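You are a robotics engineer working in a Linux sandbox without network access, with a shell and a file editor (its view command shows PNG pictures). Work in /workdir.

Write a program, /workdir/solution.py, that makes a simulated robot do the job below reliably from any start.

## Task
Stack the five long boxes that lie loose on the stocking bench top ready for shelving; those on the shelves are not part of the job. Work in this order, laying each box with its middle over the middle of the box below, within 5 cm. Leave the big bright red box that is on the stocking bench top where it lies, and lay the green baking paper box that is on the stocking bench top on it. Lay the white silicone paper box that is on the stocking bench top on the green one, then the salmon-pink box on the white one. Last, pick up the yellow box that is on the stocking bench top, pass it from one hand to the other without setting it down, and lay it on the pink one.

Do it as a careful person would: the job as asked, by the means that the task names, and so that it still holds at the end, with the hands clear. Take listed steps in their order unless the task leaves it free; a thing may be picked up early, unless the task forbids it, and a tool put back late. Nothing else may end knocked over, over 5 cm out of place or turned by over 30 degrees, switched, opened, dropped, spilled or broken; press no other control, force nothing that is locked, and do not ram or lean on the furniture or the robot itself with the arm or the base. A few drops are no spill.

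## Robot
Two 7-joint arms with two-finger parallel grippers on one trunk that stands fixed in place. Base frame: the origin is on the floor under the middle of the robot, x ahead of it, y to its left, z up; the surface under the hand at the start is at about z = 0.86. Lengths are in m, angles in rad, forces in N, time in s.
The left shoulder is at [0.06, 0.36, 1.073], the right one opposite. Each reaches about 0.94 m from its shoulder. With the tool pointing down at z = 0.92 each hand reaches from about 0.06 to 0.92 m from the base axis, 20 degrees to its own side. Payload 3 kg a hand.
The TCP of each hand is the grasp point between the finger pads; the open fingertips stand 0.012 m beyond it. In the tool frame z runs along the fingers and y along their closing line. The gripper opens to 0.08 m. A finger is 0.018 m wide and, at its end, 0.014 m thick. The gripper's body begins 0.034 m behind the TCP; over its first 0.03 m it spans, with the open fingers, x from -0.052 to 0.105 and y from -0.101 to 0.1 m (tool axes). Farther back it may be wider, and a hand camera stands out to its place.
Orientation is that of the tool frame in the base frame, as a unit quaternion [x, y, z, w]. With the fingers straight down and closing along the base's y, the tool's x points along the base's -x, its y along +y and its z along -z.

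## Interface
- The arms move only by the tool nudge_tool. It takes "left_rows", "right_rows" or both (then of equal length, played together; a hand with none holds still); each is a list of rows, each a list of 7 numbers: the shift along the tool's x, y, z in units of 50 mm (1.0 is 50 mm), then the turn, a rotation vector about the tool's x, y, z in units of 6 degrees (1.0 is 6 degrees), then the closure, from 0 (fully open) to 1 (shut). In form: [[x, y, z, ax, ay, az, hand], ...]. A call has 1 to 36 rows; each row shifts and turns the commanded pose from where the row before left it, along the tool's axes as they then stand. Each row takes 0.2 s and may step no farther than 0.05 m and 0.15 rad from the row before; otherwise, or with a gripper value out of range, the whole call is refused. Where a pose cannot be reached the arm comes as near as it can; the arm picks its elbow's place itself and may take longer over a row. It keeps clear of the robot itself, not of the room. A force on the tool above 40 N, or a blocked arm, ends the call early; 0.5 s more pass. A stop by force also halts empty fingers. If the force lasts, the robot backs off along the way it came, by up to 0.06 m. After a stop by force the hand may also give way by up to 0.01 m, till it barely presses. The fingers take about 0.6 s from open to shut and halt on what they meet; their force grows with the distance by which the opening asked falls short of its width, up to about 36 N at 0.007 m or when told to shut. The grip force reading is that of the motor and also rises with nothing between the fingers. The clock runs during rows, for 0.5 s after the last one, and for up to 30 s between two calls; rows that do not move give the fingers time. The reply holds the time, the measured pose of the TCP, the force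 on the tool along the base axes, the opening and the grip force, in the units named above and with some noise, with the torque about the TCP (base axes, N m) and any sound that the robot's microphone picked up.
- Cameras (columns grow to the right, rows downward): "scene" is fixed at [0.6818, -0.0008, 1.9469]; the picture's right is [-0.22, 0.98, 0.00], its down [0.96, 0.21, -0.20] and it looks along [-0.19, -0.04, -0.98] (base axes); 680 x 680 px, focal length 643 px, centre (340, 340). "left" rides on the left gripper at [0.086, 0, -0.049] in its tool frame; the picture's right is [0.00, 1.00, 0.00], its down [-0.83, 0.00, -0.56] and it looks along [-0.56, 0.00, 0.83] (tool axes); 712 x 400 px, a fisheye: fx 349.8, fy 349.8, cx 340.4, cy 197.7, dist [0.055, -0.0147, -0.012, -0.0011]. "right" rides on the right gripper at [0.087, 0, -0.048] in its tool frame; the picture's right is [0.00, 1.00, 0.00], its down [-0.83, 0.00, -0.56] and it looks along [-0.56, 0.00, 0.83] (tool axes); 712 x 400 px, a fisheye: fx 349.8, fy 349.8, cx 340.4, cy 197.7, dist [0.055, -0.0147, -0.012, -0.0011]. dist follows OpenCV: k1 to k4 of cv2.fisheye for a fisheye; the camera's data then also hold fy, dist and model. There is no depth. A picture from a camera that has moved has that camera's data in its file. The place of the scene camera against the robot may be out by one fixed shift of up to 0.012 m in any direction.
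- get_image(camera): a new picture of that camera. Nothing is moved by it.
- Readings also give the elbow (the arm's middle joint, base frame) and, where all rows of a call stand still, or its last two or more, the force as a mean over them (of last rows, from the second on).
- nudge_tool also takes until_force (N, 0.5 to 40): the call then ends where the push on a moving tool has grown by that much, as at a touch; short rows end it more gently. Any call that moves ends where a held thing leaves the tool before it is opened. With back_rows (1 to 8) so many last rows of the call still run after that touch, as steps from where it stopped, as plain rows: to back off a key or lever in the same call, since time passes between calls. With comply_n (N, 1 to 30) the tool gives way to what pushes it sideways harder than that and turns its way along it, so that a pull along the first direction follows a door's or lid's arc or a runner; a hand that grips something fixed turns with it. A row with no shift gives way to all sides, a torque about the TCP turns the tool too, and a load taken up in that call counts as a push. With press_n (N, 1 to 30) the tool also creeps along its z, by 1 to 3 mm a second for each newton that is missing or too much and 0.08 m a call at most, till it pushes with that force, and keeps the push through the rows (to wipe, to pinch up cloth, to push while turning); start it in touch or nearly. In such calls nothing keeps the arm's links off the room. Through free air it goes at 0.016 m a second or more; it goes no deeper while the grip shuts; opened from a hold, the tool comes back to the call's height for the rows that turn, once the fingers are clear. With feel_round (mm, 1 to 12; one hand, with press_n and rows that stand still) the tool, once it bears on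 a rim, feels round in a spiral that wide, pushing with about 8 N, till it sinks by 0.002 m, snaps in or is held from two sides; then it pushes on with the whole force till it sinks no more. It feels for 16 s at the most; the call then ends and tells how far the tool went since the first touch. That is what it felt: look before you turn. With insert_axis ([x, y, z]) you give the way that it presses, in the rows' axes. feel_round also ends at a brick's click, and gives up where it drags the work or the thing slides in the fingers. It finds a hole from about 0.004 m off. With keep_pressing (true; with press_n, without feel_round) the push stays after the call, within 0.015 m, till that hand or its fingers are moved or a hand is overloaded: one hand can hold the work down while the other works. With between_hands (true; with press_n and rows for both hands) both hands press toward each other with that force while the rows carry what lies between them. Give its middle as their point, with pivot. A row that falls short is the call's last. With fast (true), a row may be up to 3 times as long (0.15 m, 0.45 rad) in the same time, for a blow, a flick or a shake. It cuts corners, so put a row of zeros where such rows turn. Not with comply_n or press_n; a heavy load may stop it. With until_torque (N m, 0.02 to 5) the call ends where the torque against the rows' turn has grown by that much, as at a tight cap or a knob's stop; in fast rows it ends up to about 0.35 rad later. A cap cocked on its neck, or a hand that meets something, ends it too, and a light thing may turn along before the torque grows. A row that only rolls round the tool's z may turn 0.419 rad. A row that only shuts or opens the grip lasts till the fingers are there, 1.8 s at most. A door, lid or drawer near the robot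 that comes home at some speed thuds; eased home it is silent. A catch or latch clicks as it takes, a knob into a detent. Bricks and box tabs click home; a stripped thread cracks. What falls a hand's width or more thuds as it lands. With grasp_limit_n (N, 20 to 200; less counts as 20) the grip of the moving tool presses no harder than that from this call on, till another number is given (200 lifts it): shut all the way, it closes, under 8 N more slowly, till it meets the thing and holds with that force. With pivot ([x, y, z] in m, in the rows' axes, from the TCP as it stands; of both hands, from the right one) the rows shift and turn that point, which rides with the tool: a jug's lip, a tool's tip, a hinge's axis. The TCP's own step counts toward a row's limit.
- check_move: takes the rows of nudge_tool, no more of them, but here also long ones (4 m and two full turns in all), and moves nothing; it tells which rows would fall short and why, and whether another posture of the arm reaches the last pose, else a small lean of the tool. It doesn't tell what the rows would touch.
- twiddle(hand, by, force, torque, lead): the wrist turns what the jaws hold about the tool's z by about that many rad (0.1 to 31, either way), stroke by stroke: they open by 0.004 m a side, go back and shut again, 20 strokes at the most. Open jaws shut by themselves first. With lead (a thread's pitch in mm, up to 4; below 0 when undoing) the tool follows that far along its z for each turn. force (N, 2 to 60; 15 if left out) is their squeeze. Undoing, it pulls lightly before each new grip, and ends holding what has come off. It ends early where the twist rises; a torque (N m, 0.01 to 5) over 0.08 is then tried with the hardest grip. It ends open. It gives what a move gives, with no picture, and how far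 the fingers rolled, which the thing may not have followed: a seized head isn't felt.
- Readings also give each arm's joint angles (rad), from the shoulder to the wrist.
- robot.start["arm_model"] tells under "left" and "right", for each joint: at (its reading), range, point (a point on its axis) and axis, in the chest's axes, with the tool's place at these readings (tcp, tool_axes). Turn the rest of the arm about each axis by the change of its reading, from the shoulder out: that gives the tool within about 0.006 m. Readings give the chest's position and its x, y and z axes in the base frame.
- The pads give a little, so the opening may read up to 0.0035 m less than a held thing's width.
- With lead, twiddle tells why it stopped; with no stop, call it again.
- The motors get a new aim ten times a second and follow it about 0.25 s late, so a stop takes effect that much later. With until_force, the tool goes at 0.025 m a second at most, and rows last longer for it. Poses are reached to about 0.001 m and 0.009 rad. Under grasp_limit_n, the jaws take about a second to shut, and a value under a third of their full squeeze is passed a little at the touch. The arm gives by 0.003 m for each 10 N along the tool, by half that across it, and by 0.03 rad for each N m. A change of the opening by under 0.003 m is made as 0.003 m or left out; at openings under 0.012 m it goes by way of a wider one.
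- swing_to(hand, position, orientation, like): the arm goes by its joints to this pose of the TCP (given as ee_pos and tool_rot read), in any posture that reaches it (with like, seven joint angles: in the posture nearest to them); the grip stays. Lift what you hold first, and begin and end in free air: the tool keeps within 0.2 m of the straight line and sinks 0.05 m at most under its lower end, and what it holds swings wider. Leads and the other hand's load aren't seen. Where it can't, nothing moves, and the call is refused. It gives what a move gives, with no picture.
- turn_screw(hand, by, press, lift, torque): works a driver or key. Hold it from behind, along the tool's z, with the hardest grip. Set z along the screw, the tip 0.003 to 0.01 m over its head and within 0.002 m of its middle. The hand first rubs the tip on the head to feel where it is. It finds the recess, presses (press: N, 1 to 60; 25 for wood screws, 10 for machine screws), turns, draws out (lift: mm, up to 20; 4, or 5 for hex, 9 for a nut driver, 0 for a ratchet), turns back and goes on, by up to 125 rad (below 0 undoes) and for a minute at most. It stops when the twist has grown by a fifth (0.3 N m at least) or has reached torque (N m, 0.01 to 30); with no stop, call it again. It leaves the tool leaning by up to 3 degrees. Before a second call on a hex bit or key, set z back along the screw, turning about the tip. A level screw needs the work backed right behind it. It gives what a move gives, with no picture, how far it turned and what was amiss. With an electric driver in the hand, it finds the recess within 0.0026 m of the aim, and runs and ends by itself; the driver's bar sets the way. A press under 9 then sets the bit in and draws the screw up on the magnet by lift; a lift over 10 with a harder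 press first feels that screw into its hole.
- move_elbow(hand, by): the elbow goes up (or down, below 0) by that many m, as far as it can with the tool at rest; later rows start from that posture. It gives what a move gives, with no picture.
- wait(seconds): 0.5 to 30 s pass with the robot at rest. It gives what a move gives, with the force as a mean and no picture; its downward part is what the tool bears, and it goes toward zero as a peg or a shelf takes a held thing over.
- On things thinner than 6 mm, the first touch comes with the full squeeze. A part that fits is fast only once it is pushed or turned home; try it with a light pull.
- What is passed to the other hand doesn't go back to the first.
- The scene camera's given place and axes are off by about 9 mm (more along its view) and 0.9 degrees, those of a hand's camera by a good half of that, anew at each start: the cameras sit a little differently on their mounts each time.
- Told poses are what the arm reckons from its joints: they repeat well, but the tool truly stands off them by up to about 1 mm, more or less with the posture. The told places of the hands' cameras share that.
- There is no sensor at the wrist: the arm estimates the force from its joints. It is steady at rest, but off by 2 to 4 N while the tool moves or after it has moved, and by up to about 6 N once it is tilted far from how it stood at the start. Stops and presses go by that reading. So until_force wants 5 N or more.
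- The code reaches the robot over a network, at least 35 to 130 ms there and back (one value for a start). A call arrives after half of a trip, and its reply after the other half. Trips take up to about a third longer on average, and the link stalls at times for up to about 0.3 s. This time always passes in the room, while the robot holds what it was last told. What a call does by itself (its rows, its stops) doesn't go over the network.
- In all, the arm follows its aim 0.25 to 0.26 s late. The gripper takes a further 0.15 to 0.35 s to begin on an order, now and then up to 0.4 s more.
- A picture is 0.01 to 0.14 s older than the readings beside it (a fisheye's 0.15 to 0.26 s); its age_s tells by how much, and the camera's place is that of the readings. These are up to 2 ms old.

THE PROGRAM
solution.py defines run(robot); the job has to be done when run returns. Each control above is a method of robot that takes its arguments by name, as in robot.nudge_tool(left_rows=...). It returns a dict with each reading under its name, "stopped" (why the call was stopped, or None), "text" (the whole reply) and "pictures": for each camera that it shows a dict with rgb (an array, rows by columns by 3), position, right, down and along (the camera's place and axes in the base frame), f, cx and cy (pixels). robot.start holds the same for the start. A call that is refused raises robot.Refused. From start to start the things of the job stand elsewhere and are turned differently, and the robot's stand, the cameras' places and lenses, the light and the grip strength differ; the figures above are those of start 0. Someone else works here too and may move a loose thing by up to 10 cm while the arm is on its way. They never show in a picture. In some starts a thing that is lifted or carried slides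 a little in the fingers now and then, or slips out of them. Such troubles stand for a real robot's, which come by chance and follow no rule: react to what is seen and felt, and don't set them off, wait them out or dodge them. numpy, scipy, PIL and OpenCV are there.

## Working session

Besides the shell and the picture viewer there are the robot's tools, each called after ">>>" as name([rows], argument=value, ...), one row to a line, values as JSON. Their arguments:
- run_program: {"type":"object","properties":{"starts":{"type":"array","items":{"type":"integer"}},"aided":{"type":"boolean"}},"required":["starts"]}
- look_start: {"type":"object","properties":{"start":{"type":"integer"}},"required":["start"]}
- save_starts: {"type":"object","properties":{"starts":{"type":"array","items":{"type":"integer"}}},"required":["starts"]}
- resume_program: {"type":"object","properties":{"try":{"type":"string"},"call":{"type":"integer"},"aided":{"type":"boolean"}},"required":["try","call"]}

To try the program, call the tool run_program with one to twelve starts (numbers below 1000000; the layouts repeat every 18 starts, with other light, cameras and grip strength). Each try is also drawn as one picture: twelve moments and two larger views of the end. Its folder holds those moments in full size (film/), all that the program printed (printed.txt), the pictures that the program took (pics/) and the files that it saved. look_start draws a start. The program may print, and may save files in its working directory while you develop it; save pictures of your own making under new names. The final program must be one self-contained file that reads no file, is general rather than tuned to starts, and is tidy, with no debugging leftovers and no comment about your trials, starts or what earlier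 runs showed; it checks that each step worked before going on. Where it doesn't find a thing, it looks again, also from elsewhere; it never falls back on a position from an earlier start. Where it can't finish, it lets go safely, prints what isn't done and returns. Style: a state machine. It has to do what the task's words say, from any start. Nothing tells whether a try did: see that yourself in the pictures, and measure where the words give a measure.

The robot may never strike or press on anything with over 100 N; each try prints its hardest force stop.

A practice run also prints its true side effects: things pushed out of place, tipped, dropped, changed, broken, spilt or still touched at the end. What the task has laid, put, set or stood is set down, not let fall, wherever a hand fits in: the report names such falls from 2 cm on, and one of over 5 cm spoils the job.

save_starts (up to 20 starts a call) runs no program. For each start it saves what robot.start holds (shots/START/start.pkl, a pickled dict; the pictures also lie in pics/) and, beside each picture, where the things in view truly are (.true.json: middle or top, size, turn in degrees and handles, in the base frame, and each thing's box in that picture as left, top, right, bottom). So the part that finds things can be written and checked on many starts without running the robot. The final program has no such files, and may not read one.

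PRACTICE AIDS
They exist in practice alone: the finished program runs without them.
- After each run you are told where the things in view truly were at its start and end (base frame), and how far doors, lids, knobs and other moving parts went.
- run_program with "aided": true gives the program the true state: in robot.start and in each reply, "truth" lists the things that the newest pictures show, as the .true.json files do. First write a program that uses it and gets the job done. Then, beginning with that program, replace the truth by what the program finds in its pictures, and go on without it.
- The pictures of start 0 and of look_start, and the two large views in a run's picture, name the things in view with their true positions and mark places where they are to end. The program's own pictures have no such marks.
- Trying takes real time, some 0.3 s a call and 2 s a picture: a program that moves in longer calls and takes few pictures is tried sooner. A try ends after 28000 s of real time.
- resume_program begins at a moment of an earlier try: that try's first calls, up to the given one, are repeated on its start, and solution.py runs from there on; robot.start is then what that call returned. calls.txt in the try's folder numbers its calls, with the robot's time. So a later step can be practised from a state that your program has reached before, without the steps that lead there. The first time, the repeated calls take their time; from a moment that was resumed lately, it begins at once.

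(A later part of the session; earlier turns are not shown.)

```bash
cd /workdir && sed -n 1,330p src/e_job.py
```

```text
# ---------------------------------------------------------------- the job

MAX_SETBACKS = 30
MAX_RIGHTINGS = 12
MAX_STEPS = 500
CARRY_STEP = 0.035   # m in a row, with a box in the hand
PULL_FORCE = 8       # N on a box's top, to draw it over the bench
NEAREST_SIGHT = 0.021  # a hand's camera makes nothing of a face that is closer than this
# A box that is found is not taken for another. Glare makes red look like pink, so both orders are tried.
SEARCH_ORDERS = (("red", "green", "yellow", "pink", "white"), ("green", "yellow", "pink", "red", "white"))
LOOKOUTS = {"right": ((0.50, -0.50), (0.70, -0.55), (0.50, -0.80), (0.60, -0.20)),
            "left": ((0.50, 0.50), (0.68, 0.50), (0.50, 0.75), (0.60, 0.20))}


class State(Enum):
    SURVEY = auto()   # look over the whole bench
    PLAN = auto()     # choose the next errand
    SIGHT = auto()    # look at the box from close by
    INSPECT = auto()  # if it has fallen, see whether it is still the right way up
    PULL = auto()     # draw it clear of its neighbour
    GRASP = auto()    # take it and lift it
    PASS = auto()     # pass it to the other hand
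    AIM = auto()      # bring it beside the stack and look at both
    LAY = auto()      # set it down and let go
    ROLL = auto()     # or set it on its edge and push it over, to bring its lid back on top
    VERIFY = auto()   # see that it lies as it should
    RECOVER = auto()  # get the hands free after a setback
    DONE = auto()
    GIVE_UP = auto()


class Job:
    """The state machine. Each state's method does its step, checks it and names the next state."""

    def __init__(self, robot):
        self.arms = Arms(robot)
        self.first_views = [self.arms.view(hand, robot.start) for hand in HANDS]
        self.planner = Planner()
        self.boxes = {}         # where the boxes lie, but for a held one
        self.first_places = {}  # where they lay at first
        self.untouched = set()  # the names of those that still lie there
        self.outlines = []      # all that the cameras have seen of them there
        self.errand = None
        self.hand = None        # the hand at work
        self.held = None        # the box in that hand, in the tool's axes
        self.dropped = None     # the name of a box that was last known to be in a hand
        self.fallen = set()     # the names of those that have fallen, and may have rolled over
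        self.doubted = None     # a box's place that the last look before a grasp did not bear out
        self.survey_due = True
        self.setbacks = 0
        self.rightings = 0

    def run(self):
        steps = {State.SURVEY: self.survey, State.PLAN: self.plan, State.SIGHT: self.sight,
                 State.INSPECT: self.inspect, State.PULL: self.pull, State.GRASP: self.grasp,
                 State.PASS: self.pass_over, State.AIM: self.aim, State.LAY: self.lay, State.ROLL: self.roll,
                 State.VERIFY: self.verify, State.RECOVER: self.recover}
        state = State.SURVEY
        for _ in range(MAX_STEPS):
            try:
                state = steps[state]()
            except Setback as setback:
                print(f"Setback in {state.name.lower()}: {setback}")
                self.setbacks += 1
                state = State.RECOVER if self.setbacks < MAX_SETBACKS else State.GIVE_UP
            if state in (State.DONE, State.GIVE_UP):
                break
        if state is State.DONE:
            print("The five boxes are stacked.")
        else:
            self.give_up()

    # ---- moving

    def travel(self, hand, goal):
        """Take a hand, and the box in it if there is one, to a pose by a clear way."""
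        held = self.held if hand == self.hand else None
        start = self.arms.aims[hand]
        if self.planner.bench:
            poses = self.planner.route(hand, start, goal, self.boxes.values(), held)
        else:
            poses = [start.moved(max(0.0, goal.centre[2] - 0.1 - start.centre[2]) * UP), goal]
        self.arms.move(hand, poses, CARRY_STEP if held else 0.045)
        if held:
            self.check_hold()

    def park(self, *hands):
        for hand in hands:
            if not self.arms.tool(hand).near(parking(hand), 0.02, 5 * DEG):
                self.travel(hand, parking(hand))

    def descend(self, tool, height):
        """Bring the hand at work over the pose, and then straight down to that height above it."""
        hand = self.hand
        if abs(self.arms.opening(hand) - self.errand.grip.opening) > 0.004:
            self.arms.set_opening(hand, self.errand.grip.opening)
        rise = self.arms.aims[hand].centre[2] - tool.centre[2]
        self.arms.move(hand, [within_reach(hand, tool.moved(lift * UP), 0.003) for lift in (rise, height)], 0.03)

    def withdraw(self, hand, opening=FULL_OPENING, outward=0.0):
        """Open the fingers and lift them clear of the box between them."""
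        self.arms.set_opening(hand, opening)
        tool = self.arms.aims[hand]
        self.arms.move(hand, [within_reach(hand, tool.moved(0.05 * UP + outward * tool.axes[:, 0]), 0.003)], 0.02)

    def let_go(self, box):
        self.boxes[box.name] = box
        self.held = self.dropped = None
        self.withdraw(self.hand, FULL_OPENING if self.errand.stacking else self.errand.grip.opening)

    def check_hold(self):
        if not self.arms.holds(self.hand, self.held.name):
            raise Setback(f"the {self.held.name} box is no longer in the fingers")

    def held_box(self):
        return self.arms.tool(self.hand) @ self.held

    # ---- finding the boxes

    def in_the_way(self, name):
        """The boxes that may hide this one."""
        held = [self.held_box()] if self.held and self.held.name != name else []
        return apart_from(self.boxes, name) + held

    def is_covered(self, box):
        return any(box.bears(other) and abs(wrap(box.yaw - other.yaw, np.pi)) < 20 * DEG
                   for other in self.boxes.values())

    def settled(self, found):
        """The fit, made again lying flat unless something props the box up."""
        box, others = found.box, self.in_the_way(found.box.name)
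        floors = [BENCH_Z] + [other.top for other in others if other.beside(box.centre) < 0.005]
        floor = min(floors, key=lambda level: abs(level - box.foot))
        sunken = box.corners()[:, 2].min() < BENCH_Z - 0.012
        gaps = [other.beside(box.underside()).min() for other in others]
        gaps.append(self.planner.bench.room(box.underside()).min() if self.planner.bench else 0.0)
        if not sunken and min(gaps) < 0.01 and (abs(floor - box.foot) > 0.016 or box.slope > 3 * DEG):
            return found
        views = [outline.view for outline in found.outlines]
        return fit(Box.flat(box.name, box.centre, box.yaw, floor), views, LYING, others)

    def find_again(self, view, box, radius=0.13):
        """The fit of a box at or near its known place and at the same height, or None."""
        others = self.in_the_way(box.name)
        aslant = box.slope > 3 * DEG
        found = fit(box, [view], ANYHOW if aslant else LYING, others)
        if aslant:
            return self.settled(found) if found.sides > 30 and found.support > 0.7 else None
        if found.sides > 30 and found.support > 0.88:
            return found
        found, merit = find(view, box, radius, 45 * DEG, LYING, others)
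        return found if merit > 0.15 and found.support > 0.65 else None

    def find_missing(self, view):
        """Add the missing boxes that the view shows, anywhere on the bench."""
        known, trials = self.boxes, []
        for names in sorted({tuple(name for name in order if name not in known) for order in SEARCH_ORDERS}):
            self.boxes, total = dict(known), 0.0
            for name in names:
                guess = Box.flat(name, (0.6, -0.08), 0.0)
                found, merit = find(view, guess, 0.7, 90 * DEG, LEVEL, self.in_the_way(name))
                if merit > 0.2:
                    self.boxes[name] = self.settled(found).box
                    total += merit
            trials.append((total, self.boxes))
        self.boxes = max(trials, key=lambda trial: trial[0])[1]

    def find_close_up(self, view, box):
        """The fit of a box under the hand's camera; aslant or at another height only if that is clear."""
        best = self.find_again(view, box)
        needed = best.support + 0.15 if best else 0.65
        for rise in (0.0, 0.03, 0.06, -0.03):
            if needed < 1 and box.foot + rise > BENCH_Z - 0.01:
                guess = Box.flat(box.name, box.centre, box.yaw, box.foot + rise)
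                free, merit = find(view, guess, 0.13, 45 * DEG, ANYHOW, self.in_the_way(box.name))
                free = merit > 0.15 and self.settled(free)
                if free and free.support > needed:
                    best, needed = free, free.support
        return best

    def looked_twice(self, box):
        """Whether the box was doubted at this place before, and has been sighted there again since."""
        before, self.doubted = self.doubted, box
        return before is not None and before.name == box.name and before.near(box, 0.006, 1.5 * DEG)

    def notice_moves(self, view, skip=None):
        """Follow the boxes that the view shows to have been moved. Returns their names."""
        moved = []
        for name, box in list(self.boxes.items()):
            if name == skip or self.is_covered(box):
                continue
            found = self.find_again(view, box)
            if (found and not found.box.near(box, 0.015, 3 * DEG) and found.ends >= 4 and found.support > 0.8
                    and (view.colour_share(found.box, self.in_the_way(name)) or 0) > 0.6
                    and self.relocate(view, found.box)):
                moved.append(name)
        return moved

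    def relocate(self, view, box, alone=False):
        """Note a box's new place, if it can rest there. Returns whether it can.

        The boxes under it have gone with it, unless the view shows the lowest to have stayed.
        """
        before = self.boxes[box.name]
        beneath = sorted((other for other in self.boxes.values() if other.bears(before) and self.is_covered(other)),
                         key=lambda other: other.foot)
        if beneath:
            carried = [box @ before.inverse() @ other for other in beneath]
            around = [other for other in self.in_the_way(box.name) if other not in beneath] + [box]
            stayed, gone = (fit(pile[0], [view], LYING, around + pile[1:]).support for pile in (beneath, carried))
            if not alone and stayed < gone + 0.1:
                self.boxes.update((other.name, other) for other in carried)
            elif beneath[-1].beside(box.centre) > 0.005:
                return False
        self.boxes[box.name] = box
        self.untouched.discard(box.name)
        return True

    def stack_has_moved(self, scene):
        """Follow the box that the held one is to lie on. Returns whether it has been moved."""
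        below = self.boxes[ORDER[ORDER.index(self.held.name) - 1]]
        if below.name in self.notice_moves(scene):
            return True
        share = scene.colour_share(below, self.in_the_way(below.name))
        if share is not None and share < 0.1 and not self.find_again(scene, below, 0.01):
            raise Setback(f"the {below.name} box is no longer on top of the stack")
        return False

    def recount_stack(self, view, pile):
        """Find the top of what was stacked, and keep the boxes under it. Returns whether it was found."""
        for height in reversed(range(len(pile))):
            guess = pile[height]
            found, merit = find(view, guess, 0.15, 90 * DEG, LYING)
            if merit < 0.15:
                continue
            in_place = found.box.near(guess, 0.015, 3 * DEG) or found.box.reversed().near(guess, 0.015, 3 * DEG)
            on_bench = Box.flat(guess.name, guess.centre, guess.yaw)
            if in_place or not height or merit > find(view, on_bench, 0.3, 90 * DEG, LYING)[1]:
                self.boxes = {box.name: box for box in pile[:height + 1]}
                loose = guess.name == self.dropped or not height
                if (in_place and not loose) or self.relocate(view, found.box, alone=loose):
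                    return True
        return False

    def calibrate(self, views, radius):
        """Fit the cameras' errors and the boxes' first places to each other, with these views added."""
        count = len(self.outlines)
        for view in views:
            seen = dict(self.boxes)
            for _ in range(2):
                fits = []
                for name in sorted(self.untouched):
                    found, merit = find(view, seen[name], radius, 4 * DEG, LEVEL, apart_from(seen, name))
                    if merit > 0.15 and found.support > 0.6 and found.box.near(self.boxes[name], 1.5 * radius, 4 * DEG):
                        seen[name] = found.box
                        fits.append(found)
            self.outlines += [found.outlines[0] for found in fits]
        if len(self.outlines) > count:
            self.first_places, _ = adjust(self.first_places, self.outlines, 2 * LYING, list(self.arms.cameras.values()))
            self.boxes.update((name, self.first_places[name]) for name in self.untouched)

    def get_bearings(self, scene):
        """Find the boxes and calibrate the cameras on them; then do both afresh, with the truer cameras."""
        views = [scene, *self.first_views, *map(self.arms.look, HANDS)]
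        for _ in range(2):
            self.boxes, self.outlines = {}, []
            self.find_missing(scene)
            self.first_places = {name: Box.flat(name, box.centre, box.yaw) for name, box in self.boxes.items()}
            self.untouched = set(self.boxes)
            self.calibrate(views, 0.06)

    def side_of_bottom(self, box):
        """From which side (1 or -1) the box's bottom is to be seen, there or on top; None if from neither."""
        others = self.in_the_way(box.name)
        for side in (1, -1):
            stand = self.planner.side_view(box, side, others)
            if stand:
                hand, pose = stand
                self.park(other_hand(hand))
                self.travel(hand, pose)
                view = self.arms.look(hand)
                if max(bottom_print(view, box, face, others) for face in (side, 0)) > 0.1:
                    return side
        return None

    # ---- seeing a held box

    def between_fingers(self, box, shift_back=0.0):
        """The box put square and midway between the fingers of the hand at work, in that tool's axes."""
        held = self.arms.tool(self.hand).inverse() @ box.shifted([-shift_back, 0, 0, 0, 0, 0])
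        across = np.array([0.0, np.sign(held.axes[1, 1]), 0.0])
        along = unit(held.axes[:, 0] * [1, 0, 1])
        axes = np.column_stack([along, across, np.cross(along, across)])
        return replace(held, centre=held.centre * [1, 0, 1], axes=axes)

    def sense_sag(self):
        """See from the hand at work how far the box has sunk and tipped in its fingers."""
        view, guess = self.arms.look(self.hand), self.held_box()
        found = fit_held(guess, self.arms.tool(self.hand).centre, view)
        distance = found.box.local(view.frame()[0])[2] - guess.half[2]
        if distance > NEAREST_SIGHT and found.support > 0.75 and found.sides >= 12:
            self.held = self.between_fingers(found.box, guess.local(found.box.centre)[0])

    def sense_shift(self, scene):
        """See in the scene how far the box has slid along between the fingers."""
        box = self.held_box()
        others = self.in_the_way(box.name)
        (match, score), = search(scene, box, 0.13, 0.0, others)
        along, across, _ = box.local(match.centre)
        if score > 0.1 and abs(across) < 0.02:
            found = fit(box.shifted([along, 0, 0, 0, 0, 0]), [scene], LYING * [1, 0.2, 0, 0, 0, 0.2], others)
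            if found.ends >= 4 and found.support > 0.6:
                self.held = self.between_fingers(found.box)

    def watch_hold(self):
        """See from the free hand how the box sits in the other. Returns whether it was seen."""
        self.check_hold()
        view = self.arms.look(other_hand(self.hand))
        found = fit(self.held_box(), [view], HELD, reaches=(0.02, 0.01, 0.005, 0.003))
        if found.support > 0.6:
            self.held = self.between_fingers(found.box)
        return found.support > 0.6

    # ---- the states

    def survey(self):
        self.park(*HANDS)
        scene = self.arms.look("scene")
```

```bash
cd /workdir && sed -n 330,600p src/e_job.py; cat src/z_dev.py
```

```text
        scene = self.arms.look("scene")
        pile = stack_of(self.boxes) if "red" in self.boxes else []
        if pile and ORDER[len(pile):len(pile) + 1] == (self.dropped,):
            pile.append(pile[-1].carrying(self.dropped))
        if not self.recount_stack(scene, pile) and pile:
            hand = max(HANDS, key=lambda hand: reach_left(hand, upright_tool(pile[-1].centre, 0)))
            yaw = parking(hand).yaw + wrap(pile[-1].yaw - parking(hand).yaw, np.pi)
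            self.travel(hand, overhead(hand, upright_tool(pile[-1].centre + 0.03 * UP, yaw), pile))
            view = self.arms.look(hand)
            self.park(hand)
            if not self.recount_stack(view, pile):
                self.boxes = {}
        self.fallen.update(box.name for box in pile if box.name not in self.boxes)
        self.dropped = None
        if self.planner.bench:
            self.find_missing(scene)
        else:
            self.get_bearings(scene)
        for hand, places in LOOKOUTS.items():
            for xy in places:
                if len(self.boxes) < len(ORDER):
                    self.travel(hand, within_reach(hand, upright_tool([*xy, 1.2], parking(hand).yaw)))
                    self.find_missing(self.arms.look(hand))
            self.park(hand)
        if self.boxes and not self.errand:  # at first, and again when the map has left no way to go on
            self.planner.bench = Bench(scene, self.boxes.values())
        self.survey_due = False
        return State.PLAN

    def plan(self):
        if self.survey_due:
            return State.SURVEY
        if "red" not in self.boxes:
            raise Setback("the red box is not to be seen")
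        height = len(stack_of(self.boxes))
        if height == len(ORDER):
            return State.DONE
        if ORDER[height] not in self.boxes:
            raise Setback(f"the {ORDER[height]} box is not to be seen")
        self.errand = self.planner.next_errand(self.boxes)
        if not self.errand:
            raise Setback(f"there is no way to take the {ORDER[height]} box")
        self.hand = self.errand.hand
        return State.SIGHT

    def sight(self):
        hand, box = self.hand, self.boxes[self.errand.name]
        self.park(other_hand(hand))
        for back in (0.0, -0.08, 0.15):
            self.travel(hand, overhead(hand, self.errand.grip.tool(box), self.boxes.values(), back))
            view = self.arms.look(hand)
            self.calibrate([view], 0.01)
            found = self.find_close_up(view, self.boxes[box.name])
            if found and found.ends >= 4:
                self.boxes[box.name] = found.box
                self.untouched.discard(box.name)
                if self.notice_moves(view, box.name) or not found.box.near(box, 0.01, 2.5 * DEG):
                    return State.PLAN
                if self.errand.stacking and box.name in self.fallen:
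                    return State.INSPECT
                return State.PULL if isinstance(self.errand.grip, Press) else State.GRASP
        raise Setback(f"the {box.name} box is not where it was")

    def inspect(self):
        box = self.boxes[self.errand.name]
        side = self.side_of_bottom(box)
        if side:
            facing = box if side > 0 else box.reversed()
            self.rightings += 1
            for remedy, way in product((self.planner.turn_over, self.planner.make_room), (facing, facing.reversed())):
                errand = self.rightings <= MAX_RIGHTINGS and remedy(way, self.boxes)
                if errand:
                    self.boxes[box.name], self.errand, self.hand = way, errand, errand.hand
                    return State.SIGHT
            print(f"The {box.name} box has rolled over and cannot be turned back; it is stacked as it lies.")
        self.fallen.discard(box.name)
        return State.SIGHT

    def pull(self):
        hand, box, goal = self.hand, self.boxes[self.errand.name], self.errand.goal
        tool = self.errand.grip.tool(box)
        self.descend(tool, 0.015)
        if not self.arms.touch_down(hand, tool):
            self.planner.failed.append(tool)
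            raise Setback(f"the fingertips did not come to rest on the {box.name} box")
        shift = (goal.centre - box.centre) * [1, 1, 0]
        stopped = self.arms.follow(hand, [self.arms.aims[hand].moved(shift)], 0.006, press_n=PULL_FORCE)
        if stopped:
            raise Setback(f"the {box.name} box would not be drawn aside: {stopped}")
        self.let_go(box.moved(shift))
        return State.VERIFY

    def grasp(self):
        hand, grip, box = self.hand, self.errand.grip, self.boxes[self.errand.name]
        tool = grip.tool(box)
        self.descend(tool, grip.depth + 0.03)
        found = self.find_close_up(self.arms.look(hand), box)
        in_place = found and found.box.near(box, 0.03, 2.5 * DEG) and abs(box.local(found.box.centre)[1]) < 0.007
        if not in_place and not self.looked_twice(box):
            return State.SIGHT
        if not self.arms.ease_to(hand, tool):
            self.planner.failed.append(tool)
            raise Setback(f"the hand met something on its way down to the {box.name} box")
        self.arms.set_opening(hand, 0.0)
        if not self.arms.holds(hand, box.name):
            raise Setback(f"the fingers did not shut on the {box.name} box")
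        expected = grip.shut().tool(box).inverse() @ self.boxes.pop(box.name)
        self.held, self.dropped = expected, box.name
        self.arms.move(hand, [within_reach(hand, tool.moved(0.03 * UP), 0.003)], 0.012)
        self.check_hold()
        scene = self.arms.look("scene")
        self.sense_sag()
        self.sense_shift(scene)
        self.notice_moves(scene)
        if not self.held.near(expected, 0.03, 6 * DEG) or expected.local(self.held.centre)[2] < -0.014:
            self.arms.touch_down(hand, tool)
            self.let_go(self.held_box())
            raise Setback(f"the {box.name} box sat badly in the fingers")
        if self.errand.rolling:
            return State.ROLL
        return State.PASS if self.errand.meeting else State.AIM if self.errand.stacking else State.LAY

    def pass_over(self):
        giver, taker, name = self.hand, other_hand(self.hand), self.errand.name
        grip, outward = taker_grip(self.errand.grip), np.array([0.0, HANDS[taker], 0.0])
        self.travel(giver, self.errand.meeting @ self.held.inverse())
        self.arms.set_opening(taker, grip.opening)
        self.travel(taker, grip.tool(self.held_box()).moved(0.1 * UP + 0.08 * outward))
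        if not self.watch_hold():
            raise Setback(f"the {taker} hand does not see the {name} box in the {giver} one")
        box, giving = self.held_box(), self.arms.tool(giver)
        grip = replace(grip, offset=GIVER_OFFSET + TAKER_OFFSET + grip.way * box.local(giving.centre)[0])
        if grip.offset > TAKER_OFFSET + 0.016:
            raise Setback(f"the {name} box has slid too far to be passed")
        tool = grip.tool(box)
        self.arms.move(taker, [tool.moved(0.045 * UP + away * outward) for away in (0.04, 0.018)], 0.025)
        self.check_hold()
        if not self.arms.ease_to(taker, tool):
            raise Setback(f"the {taker} hand met something on its way to the {name} box")
        self.arms.set_opening(taker, SIZES[name][1] + 0.009)
        self.check_hold()
        self.arms.shift_grip(giver, taker)
        if not self.arms.holds(taker, name):
            self.arms.set_opening(giver, 0.0)
            raise Setback(f"the {taker} hand did not get hold of the {name} box")
        self.hand = taker
        self.held = self.between_fingers(box)
        self.withdraw(giver, outward=0.02)
        self.check_hold()
        self.planner.taker = taker
        self.arms.move(giver, [within_reach(giver, giving.moved(0.1 * UP - 0.08 * outward))])
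        self.watch_hold()
        self.park(giver)
        self.check_hold()
        return State.AIM

    def aim(self):
        errand = self.errand
        for _ in range(3):
            goal = self.boxes[ORDER[ORDER.index(errand.name) - 1]].carrying(errand.name)
            errand.goal = goal if abs(wrap(goal.yaw - errand.goal.yaw)) < 90 * DEG else goal.reversed()
            self.travel(self.hand, self.planner.side_step(self.hand, self.held, self.held_box(), errand.goal,
                                                          list(self.boxes.values())))
            scene = self.arms.look("scene")
            self.sense_sag()
            self.sense_shift(scene)
            if not self.stack_has_moved(scene):
                return State.LAY
        raise Setback("the stack does not stay in its place")

    def lay(self):
        hand, goal = self.hand, self.errand.goal
        self.travel(hand, within_reach(hand, (goal @ self.held.inverse()).moved(LAY_HEIGHT * UP), 0.003))
        self.sense_sag()
        tool = goal @ self.held.inverse()
        self.arms.follow(hand, [tool.moved(0.012 * UP)], 0.005, until_force=9)
        self.check_hold()
        at_rest = self.arms.touch_down(hand, tool, 0.035)
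        self.check_hold()
        if not at_rest:
            raise Setback(f"the {goal.name} box did not come to rest where it should")
        if self.errand.stacking and self.stack_has_moved(self.arms.look("scene")):
            self.arms.move(hand, [within_reach(hand, tool.moved(LAY_HEIGHT * UP), 0.003)], 0.012)
            return State.AIM
        self.let_go(goal)
        return State.VERIFY

    def roll(self):
        hand, goal = self.hand, self.errand.goal
        self.travel(hand, within_reach(hand, (goal @ self.held.inverse()).moved(LAY_HEIGHT * UP), 0.003))
        self.sense_sag()
        tool = goal.tipped(ROLL_LEAN) @ self.held.inverse()
        self.arms.move(hand, [tool.moved(0.02 * UP)], 0.025)
        self.check_hold()
        if not self.arms.touch_down(hand, tool):
            raise Setback(f"the {goal.name} box did not come to rest on its edge")
        self.boxes[goal.name] = goal.rolled(1)
        self.held = self.dropped = None
        for opening, pose in zip((SIZES[goal.name][1] + 0.012, FULL_OPENING), roll_stroke(self.arms.aims[hand], goal)):
            self.arms.set_opening(hand, opening)
            self.arms.ease_to(hand, pose)
        self.arms.move(hand, [within_reach(hand, upright_tool(pose.centre + 0.08 * UP, tool.yaw))], 0.03)
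        return State.VERIFY

    def verify(self):
        hand, box = self.hand, self.boxes[self.errand.name]
        self.travel(hand, overhead(hand, upright_tool(box.centre, self.arms.tool(hand).yaw), self.boxes.values()))
        view, others = self.arms.look(hand), self.in_the_way(box.name)
        found = fit(box, [view], LYING, others)
        as_laid = (found.support > 0.4 and found.box.near(box, 0.012, 2 * DEG)
                   and (view.colour_share(box, others) or 0) > 0.5)
        if found.support > 0.85 or not as_laid:
            found = self.find_close_up(view, box)
            if not found or abs(found.box.foot - box.foot) > 0.012:
                raise Setback(f"the {box.name} box does not lie where it was laid")
            self.boxes[box.name] = found.box
        self.survey_due |= self.errand.stacking and box.name == ORDER[-1]
        return State.PLAN

    def recover(self):
        self.survey_due = True
        self.untouched.clear()
        if self.held and not self.arms.holds(self.hand, self.held.name):
            self.fallen.add(self.held.name)
            self.held = None
        for hand in [other_hand(self.hand)] if self.held else HANDS:
            if self.arms.is_inside_out(hand):
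                self.arms.unfold(hand)
            elif self.arms.tool(hand).centre[2] < parking(hand).centre[2] - 0.01:
                self.withdraw(hand, outward=0.02 if self.held else 0.0)
        if not self.held:
            return State.SURVEY
        self.park(other_hand(self.hand))
        obstacles = list(self.boxes.values())
        for spot in self.planner.free_spots(self.held_box(), obstacles, self.boxes["red"]):
            for goal in sorted((spot, spot.reversed()), key=lambda end: abs(wrap(end.yaw - self.held_box().yaw))):
                if self.planner.pose_cost(self.hand, goal @ self.held.inverse(), FULL_OPENING, obstacles) < 1.5:
                    self.errand = replace(self.errand, goal=goal, stacking=False, rolling=False, meeting=None)
                    return State.LAY
        return State.GIVE_UP

    def give_up(self):
        """Set down what is held, clear the hands and say what is left to do."""
        with suppress(Setback):
            if self.recover() is State.LAY:
                self.lay()
        with suppress(Setback):
            if self.held:
                self.arms.touch_down(self.hand, self.arms.tool(self.hand).moved((BENCH_Z - self.held_box().foot) * UP))
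                self.let_go(self.held_box())
        for hand in HANDS:
            with suppress(Setback):
                self.park(hand)
        height = len(stack_of(self.boxes)) if "red" in self.boxes else 1
        print("Not done. Not seen to be stacked:", ", ".join(ORDER[height:]) or "the last look at the stack failed")


def run(robot):
    Job(robot).run()


# ---- development wrapper
import builtins, pickle, time as _time, traceback
_LOG = open('log.txt', 'w')
_N = {'red':'zip bag box','green':'baking paper box','white':'silicone paper box','pink':'kitchen foil box','yellow':'cling film box'}
def log(*a): builtins.print(*a, file=_LOG, flush=True)
_J = []
_INJECT = 0
_MEDDLE = 0
_UPSET = 0
def print(*a):
    log('!!', *a); builtins.print(f"[{_J[0].arms.readings['t']:.0f}s]", *[str(x)[:130] for x in a])
_P = []; _bp = bottom_print
def bottom_print(view, box, face, others):
    v = _bp(view, box, face, others); _P.append((face, round(float(v), 2))); return v
_uf = Arms.unfold
def _unfold(a, h):
    log('!! UNFOLD', h, a.readings[h+'_joint angles']); _uf(a, h)
Arms.unfold = _unfold
class _Spy:
    def __init__(s, robot):
        s._r = robot; s.start = robot.start; s.Refused = robot.Refused; s.calls = []; s.truth = {}; s.note('start', {}, robot.start)
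        s.rng = np.random.default_rng(int(np.asarray(robot.start['pictures']['scene']['rgb']).sum())); s.budget = _INJECT; s.state = ''
    def note(s, k, kw, r):
        s.calls.append((k, kw, {a: b for a, b in r.items() if a != 'pictures'}))
        for t in r.get('truth') or []:
            for n, m in _N.items():
                if t['name'] == m:
                    o = s.truth.get(n); j = _J[0] if _J else None
                    if o and not (s.state in ('roll', 'staging') and n == j.errand.name) and np.linalg.norm(np.subtract(o['centre'], t['centre'])) > 0.004 and j and n in j.boxes and np.linalg.norm(j.boxes[n].centre - t['centre']) > 0.008:
                        log(f"   MOVED {n} call {len(s.calls)-1} t {r.get('t')} {o['centre']} {o['yaw']} -> {t['centre']} {t['yaw']} tilt {t['tilt']} L {r.get('left_ee_pos')} R {r.get('right_ee_pos')}")
                    s.truth[n] = t
        if r.get('stopped'):
            h = 'left' if 'left_rows' in kw else 'right'
            log(f"   stop call {len(s.calls)-1} {r['stopped'][:90]} at {r[h+'_ee_pos']} F {r[h+'_contact_force']}")
    def __getattr__(s, k):
        def f(**kw):
            j = _J[0] if _J else None; key = j and j.held and j.hand + '_rows'; hit = False
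            if k == 'nudge_tool' and s.budget and key in kw and 'until_force' not in kw and len(kw[key]) >= 7 and kw[key][0][6] == 1:
                rows = kw[key]; side = sum(np.hypot(r[0], r[1]) for r in rows) * 0.05
                if side > 0.1 and s.rng.random() < {'lay': 0.6, 'aim': 0.1}.get(s.state, 0) * {'yellow': 1.6, 'pink': 0.5}.get(j.held.name, 0.2):
                    n = int(s.rng.integers(1, len(rows) - 4)); s.budget -= 1; hit = True
                    kw = {**kw, key: rows[:n] + [[*r[:6], 0.0] for r in rows[n:n + 3]]}
            r = getattr(s._r, k)(**kw)
            if hit: r['stopped'] = f'injected in row {n} of {len(rows)}'
            if k == 'get_image' and j: r['state'] = dict(at=s.state, hand=j.hand, held=j.held and (j.held.centre, j.held.axes, j.held.name), boxes={n: (b.centre, b.axes) for n, b in j.boxes.items()}, cams={n: (c.error.copy(), c.bench) for n, c in j.arms.cameras.items()})
            s.note(k, kw, r)
            if hit: log('   FELL', j.held.name, {a: b for a, b in (s.truth.get(j.held.name) or {}).items() if a in ('centre', 'yaw', 'tilt')})
            return r
        return f
def _err(spy, b):
    t = spy.truth.get(b.name)
    s = f"{b.name[0]}({b.centre[0]:.3f},{b.centre[1]:.3f},{b.centre[2]:.3f},{b.yaw/DEG:.0f},{b.slope/DEG:.1f})"
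    if t:
        e = (b.centre - t['centre']) @ b.axes * 1000
        s += f"e[{e[0]:.0f},{e[1]:.0f},{e[2]:.0f},{wrap(b.yaw/DEG-t['yaw'],180):.1f},t{t['tilt']}]"
    return s
def _meddle(job, spy):
    import copy
    rng = spy.rng; twin = Job.__new__(Job)
    twin.__dict__.update({k: v for k, v in job.__dict__.items() if not callable(v)})
    twin.boxes = dict(job.boxes); twin.untouched = set(); twin.planner = copy.copy(job.planner); twin.planner.taker = None; twin.planner.failed = []
    stack = stack_of(job.boxes); loose = [n for n, b in job.boxes.items() if b not in stack]
    u = rng.random()
    name = 'red' if len(stack) == 1 and u < 0.5 else job.errand.name if u < 0.8 else str(rng.choice(loose))
    box = job.boxes[name]; obstacles = apart_from(job.boxes, name); errand = None
    for _ in range(400):
        a, d = rng.uniform(0, 6.283), rng.uniform(0.02, 0.10)
        goal = Box.flat(name, box.centre[:2] + d * np.array([np.cos(a), np.sin(a)]), box.yaw + rng.uniform(-20, 20) * DEG * (rng.random() < 0.6))
        if twin.planner.bench.room(goal.underside()).min() > 0.005 and min(o.beside(goal.underside()).min() for o in obstacles) > 0.025:
            errand = twin.planner.carry(box, goal, obstacles, HANDS)
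            if errand and abs(wrap(errand.goal.yaw - box.yaw)) < 1 and errand.cost < 4: break
            errand = None
    if not errand: return False
    keep = dict(job.arms.aims); width = {h: FULL_OPENING * (1 - job.arms.closure[h]) for h in HANDS}
    twin.errand, twin.hand = errand, errand.hand
    try:
        if twin.sight() is State.GRASP and twin.grasp() is State.LAY: twin.lay()
    except Setback as e:
        log('   meddling fell short', e); twin.recover(); twin.survey()
    twin.park(*HANDS)
    for h in HANDS:
        twin.arms.set_opening(h, width[h]); twin.travel(h, keep[h])
    b = twin.boxes.get(name, goal)
    log(f'   MOVED by meddling before {spy.state}: {name} by {np.round(b.centre - box.centre, 3)[:2]} {wrap(b.yaw - box.yaw, np.pi) / DEG:.0f} deg, call {len(spy.calls) - 1}')
    return True
def _upset(job, spy):
    import copy
    rng = spy.rng; twin = Job.__new__(Job); name = job.errand.name
    twin.__dict__.update({k: v for k, v in job.__dict__.items() if not callable(v)})
    twin.boxes = dict(job.boxes); twin.untouched = set(); twin.fallen = set(); twin.planner = copy.copy(job.planner); twin.planner.failed = []
    if rng.random() < 0.5: twin.boxes[name] = twin.boxes[name].reversed()
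    done = 0; spy.state = 'staging'
    for _ in range(1 + (rng.random() < 0.25)):
        twin.errand = twin.planner.turn_over(twin.boxes[name], twin.boxes)
        if not twin.errand: break
        twin.hand = twin.errand.hand
        try:
            if twin.sight() is State.GRASP and twin.grasp() is State.ROLL: twin.roll(); twin.verify(); done += 1
        except Setback as e:
            log('!! staging fell short', e); job.held, job.hand = twin.held, twin.hand; done += 1; break
    if done:
        log(f'   FELL staged {name} x{done} call {len(spy.calls) - 1}', {a: b for a, b in (spy.truth.get(name) or {}).items() if a in ('centre', 'yaw', 'tilt')})
        job.boxes.pop(name); job.dropped = name
    return done
def run(robot):
    meddles = [_MEDDLE]; upsets = [_UPSET]
    for c in ('scene', *HANDS):
        if c not in robot.start.setdefault('pictures', {}): robot.start['pictures'][c] = robot.get_image(camera=c)['pictures'][c]
    spy = _Spy(robot); job = Job(spy); _J.append(job)
    if _UPSET < 0: upsets = [0]; job.fallen = set(ORDER[1:])
    def wrap_state(n):
        f = getattr(job, n)
        def g(*a):
            spy.state = n
            if meddles[0] and n in ('sight', 'grasp') and not job.survey_due and spy.rng.random() < 0.35: meddles[0] -= _meddle(job, spy)
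            if upsets[0] and n == 'sight' and job.errand.stacking and job.errand.name not in job.__dict__.setdefault('asked', set()):
                job.asked.add(job.errand.name)
                if spy.rng.random() < {'pink': 0.9}.get(job.errand.name, 0.4) and _upset(job, spy):
                    upsets[0] -= 1; raise Setback('staged')
                spy.state = n
            c = _time.process_time(); r = f(*a); e = job.errand
            s = f"{n:9s} t{job.arms.readings['t']:.0f} call{len(spy.calls)-1} cpu{_time.process_time()-c:.1f} "
            if n == 'survey': s += ' '.join(_err(spy, b) for b in job.boxes.values()) + ' cam ' + str({k: np.round(c.error*[1e3,1e3,1e3,57,57,57],1).tolist() for k, c in job.arms.cameras.items()})
            elif n == 'plan' and r is State.SIGHT and isinstance(e.grip, Press): s += f"{e.name} {e.hand} pull c{e.cost:.1f} press{e.grip.way},{e.grip.offset},{e.grip.tilt/DEG:.0f} by {np.round(e.goal.centre-job.boxes[e.name].centre,2)}"
            elif n == 'plan' and r is State.SIGHT: s += f"{e.name} {e.hand} {'stack' if e.stacking else 'roll' if e.rolling else 'aside'} c{e.cost:.1f} grip{np.round([e.grip.way,e.grip.offset,e.grip.depth,e.grip.opening,e.grip.tilt/DEG,e.grip.lean/DEG],3).tolist()} goal {np.round(e.goal.centre,3)} {e.goal.yaw/DEG:.0f} meet {e.meeting and np.round(e.meeting.centre,2)}"
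            elif n == 'inspect': s += f"{e.name} FELL? tilt {(spy.truth.get(e.name) or {}).get('tilt')} -> {'roll %s by %s' % (np.round(e.goal.centre[:2], 2), e.hand) if e.rolling else 'stack'} {_P}"; _P.clear()
            elif job.held: s += 'held ' + _err(spy, job.held_box()) + f" F{job.arms.readings[job.hand+'_grasp_force']} q{job.arms.readings[job.hand+'_joint angles']}"
            elif e and e.name in job.boxes: s += _err(spy, job.boxes[e.name])
            log(s); return r
        setattr(job, n, g)
    for n in 'survey plan inspect sight pull grasp pass_over aim lay roll verify recover'.split(): wrap_state(n)
    try: job.run()
    except Exception: log(traceback.format_exc()); raise
    finally: pickle.dump(spy.calls, open('calls.pkl', 'wb'))
```

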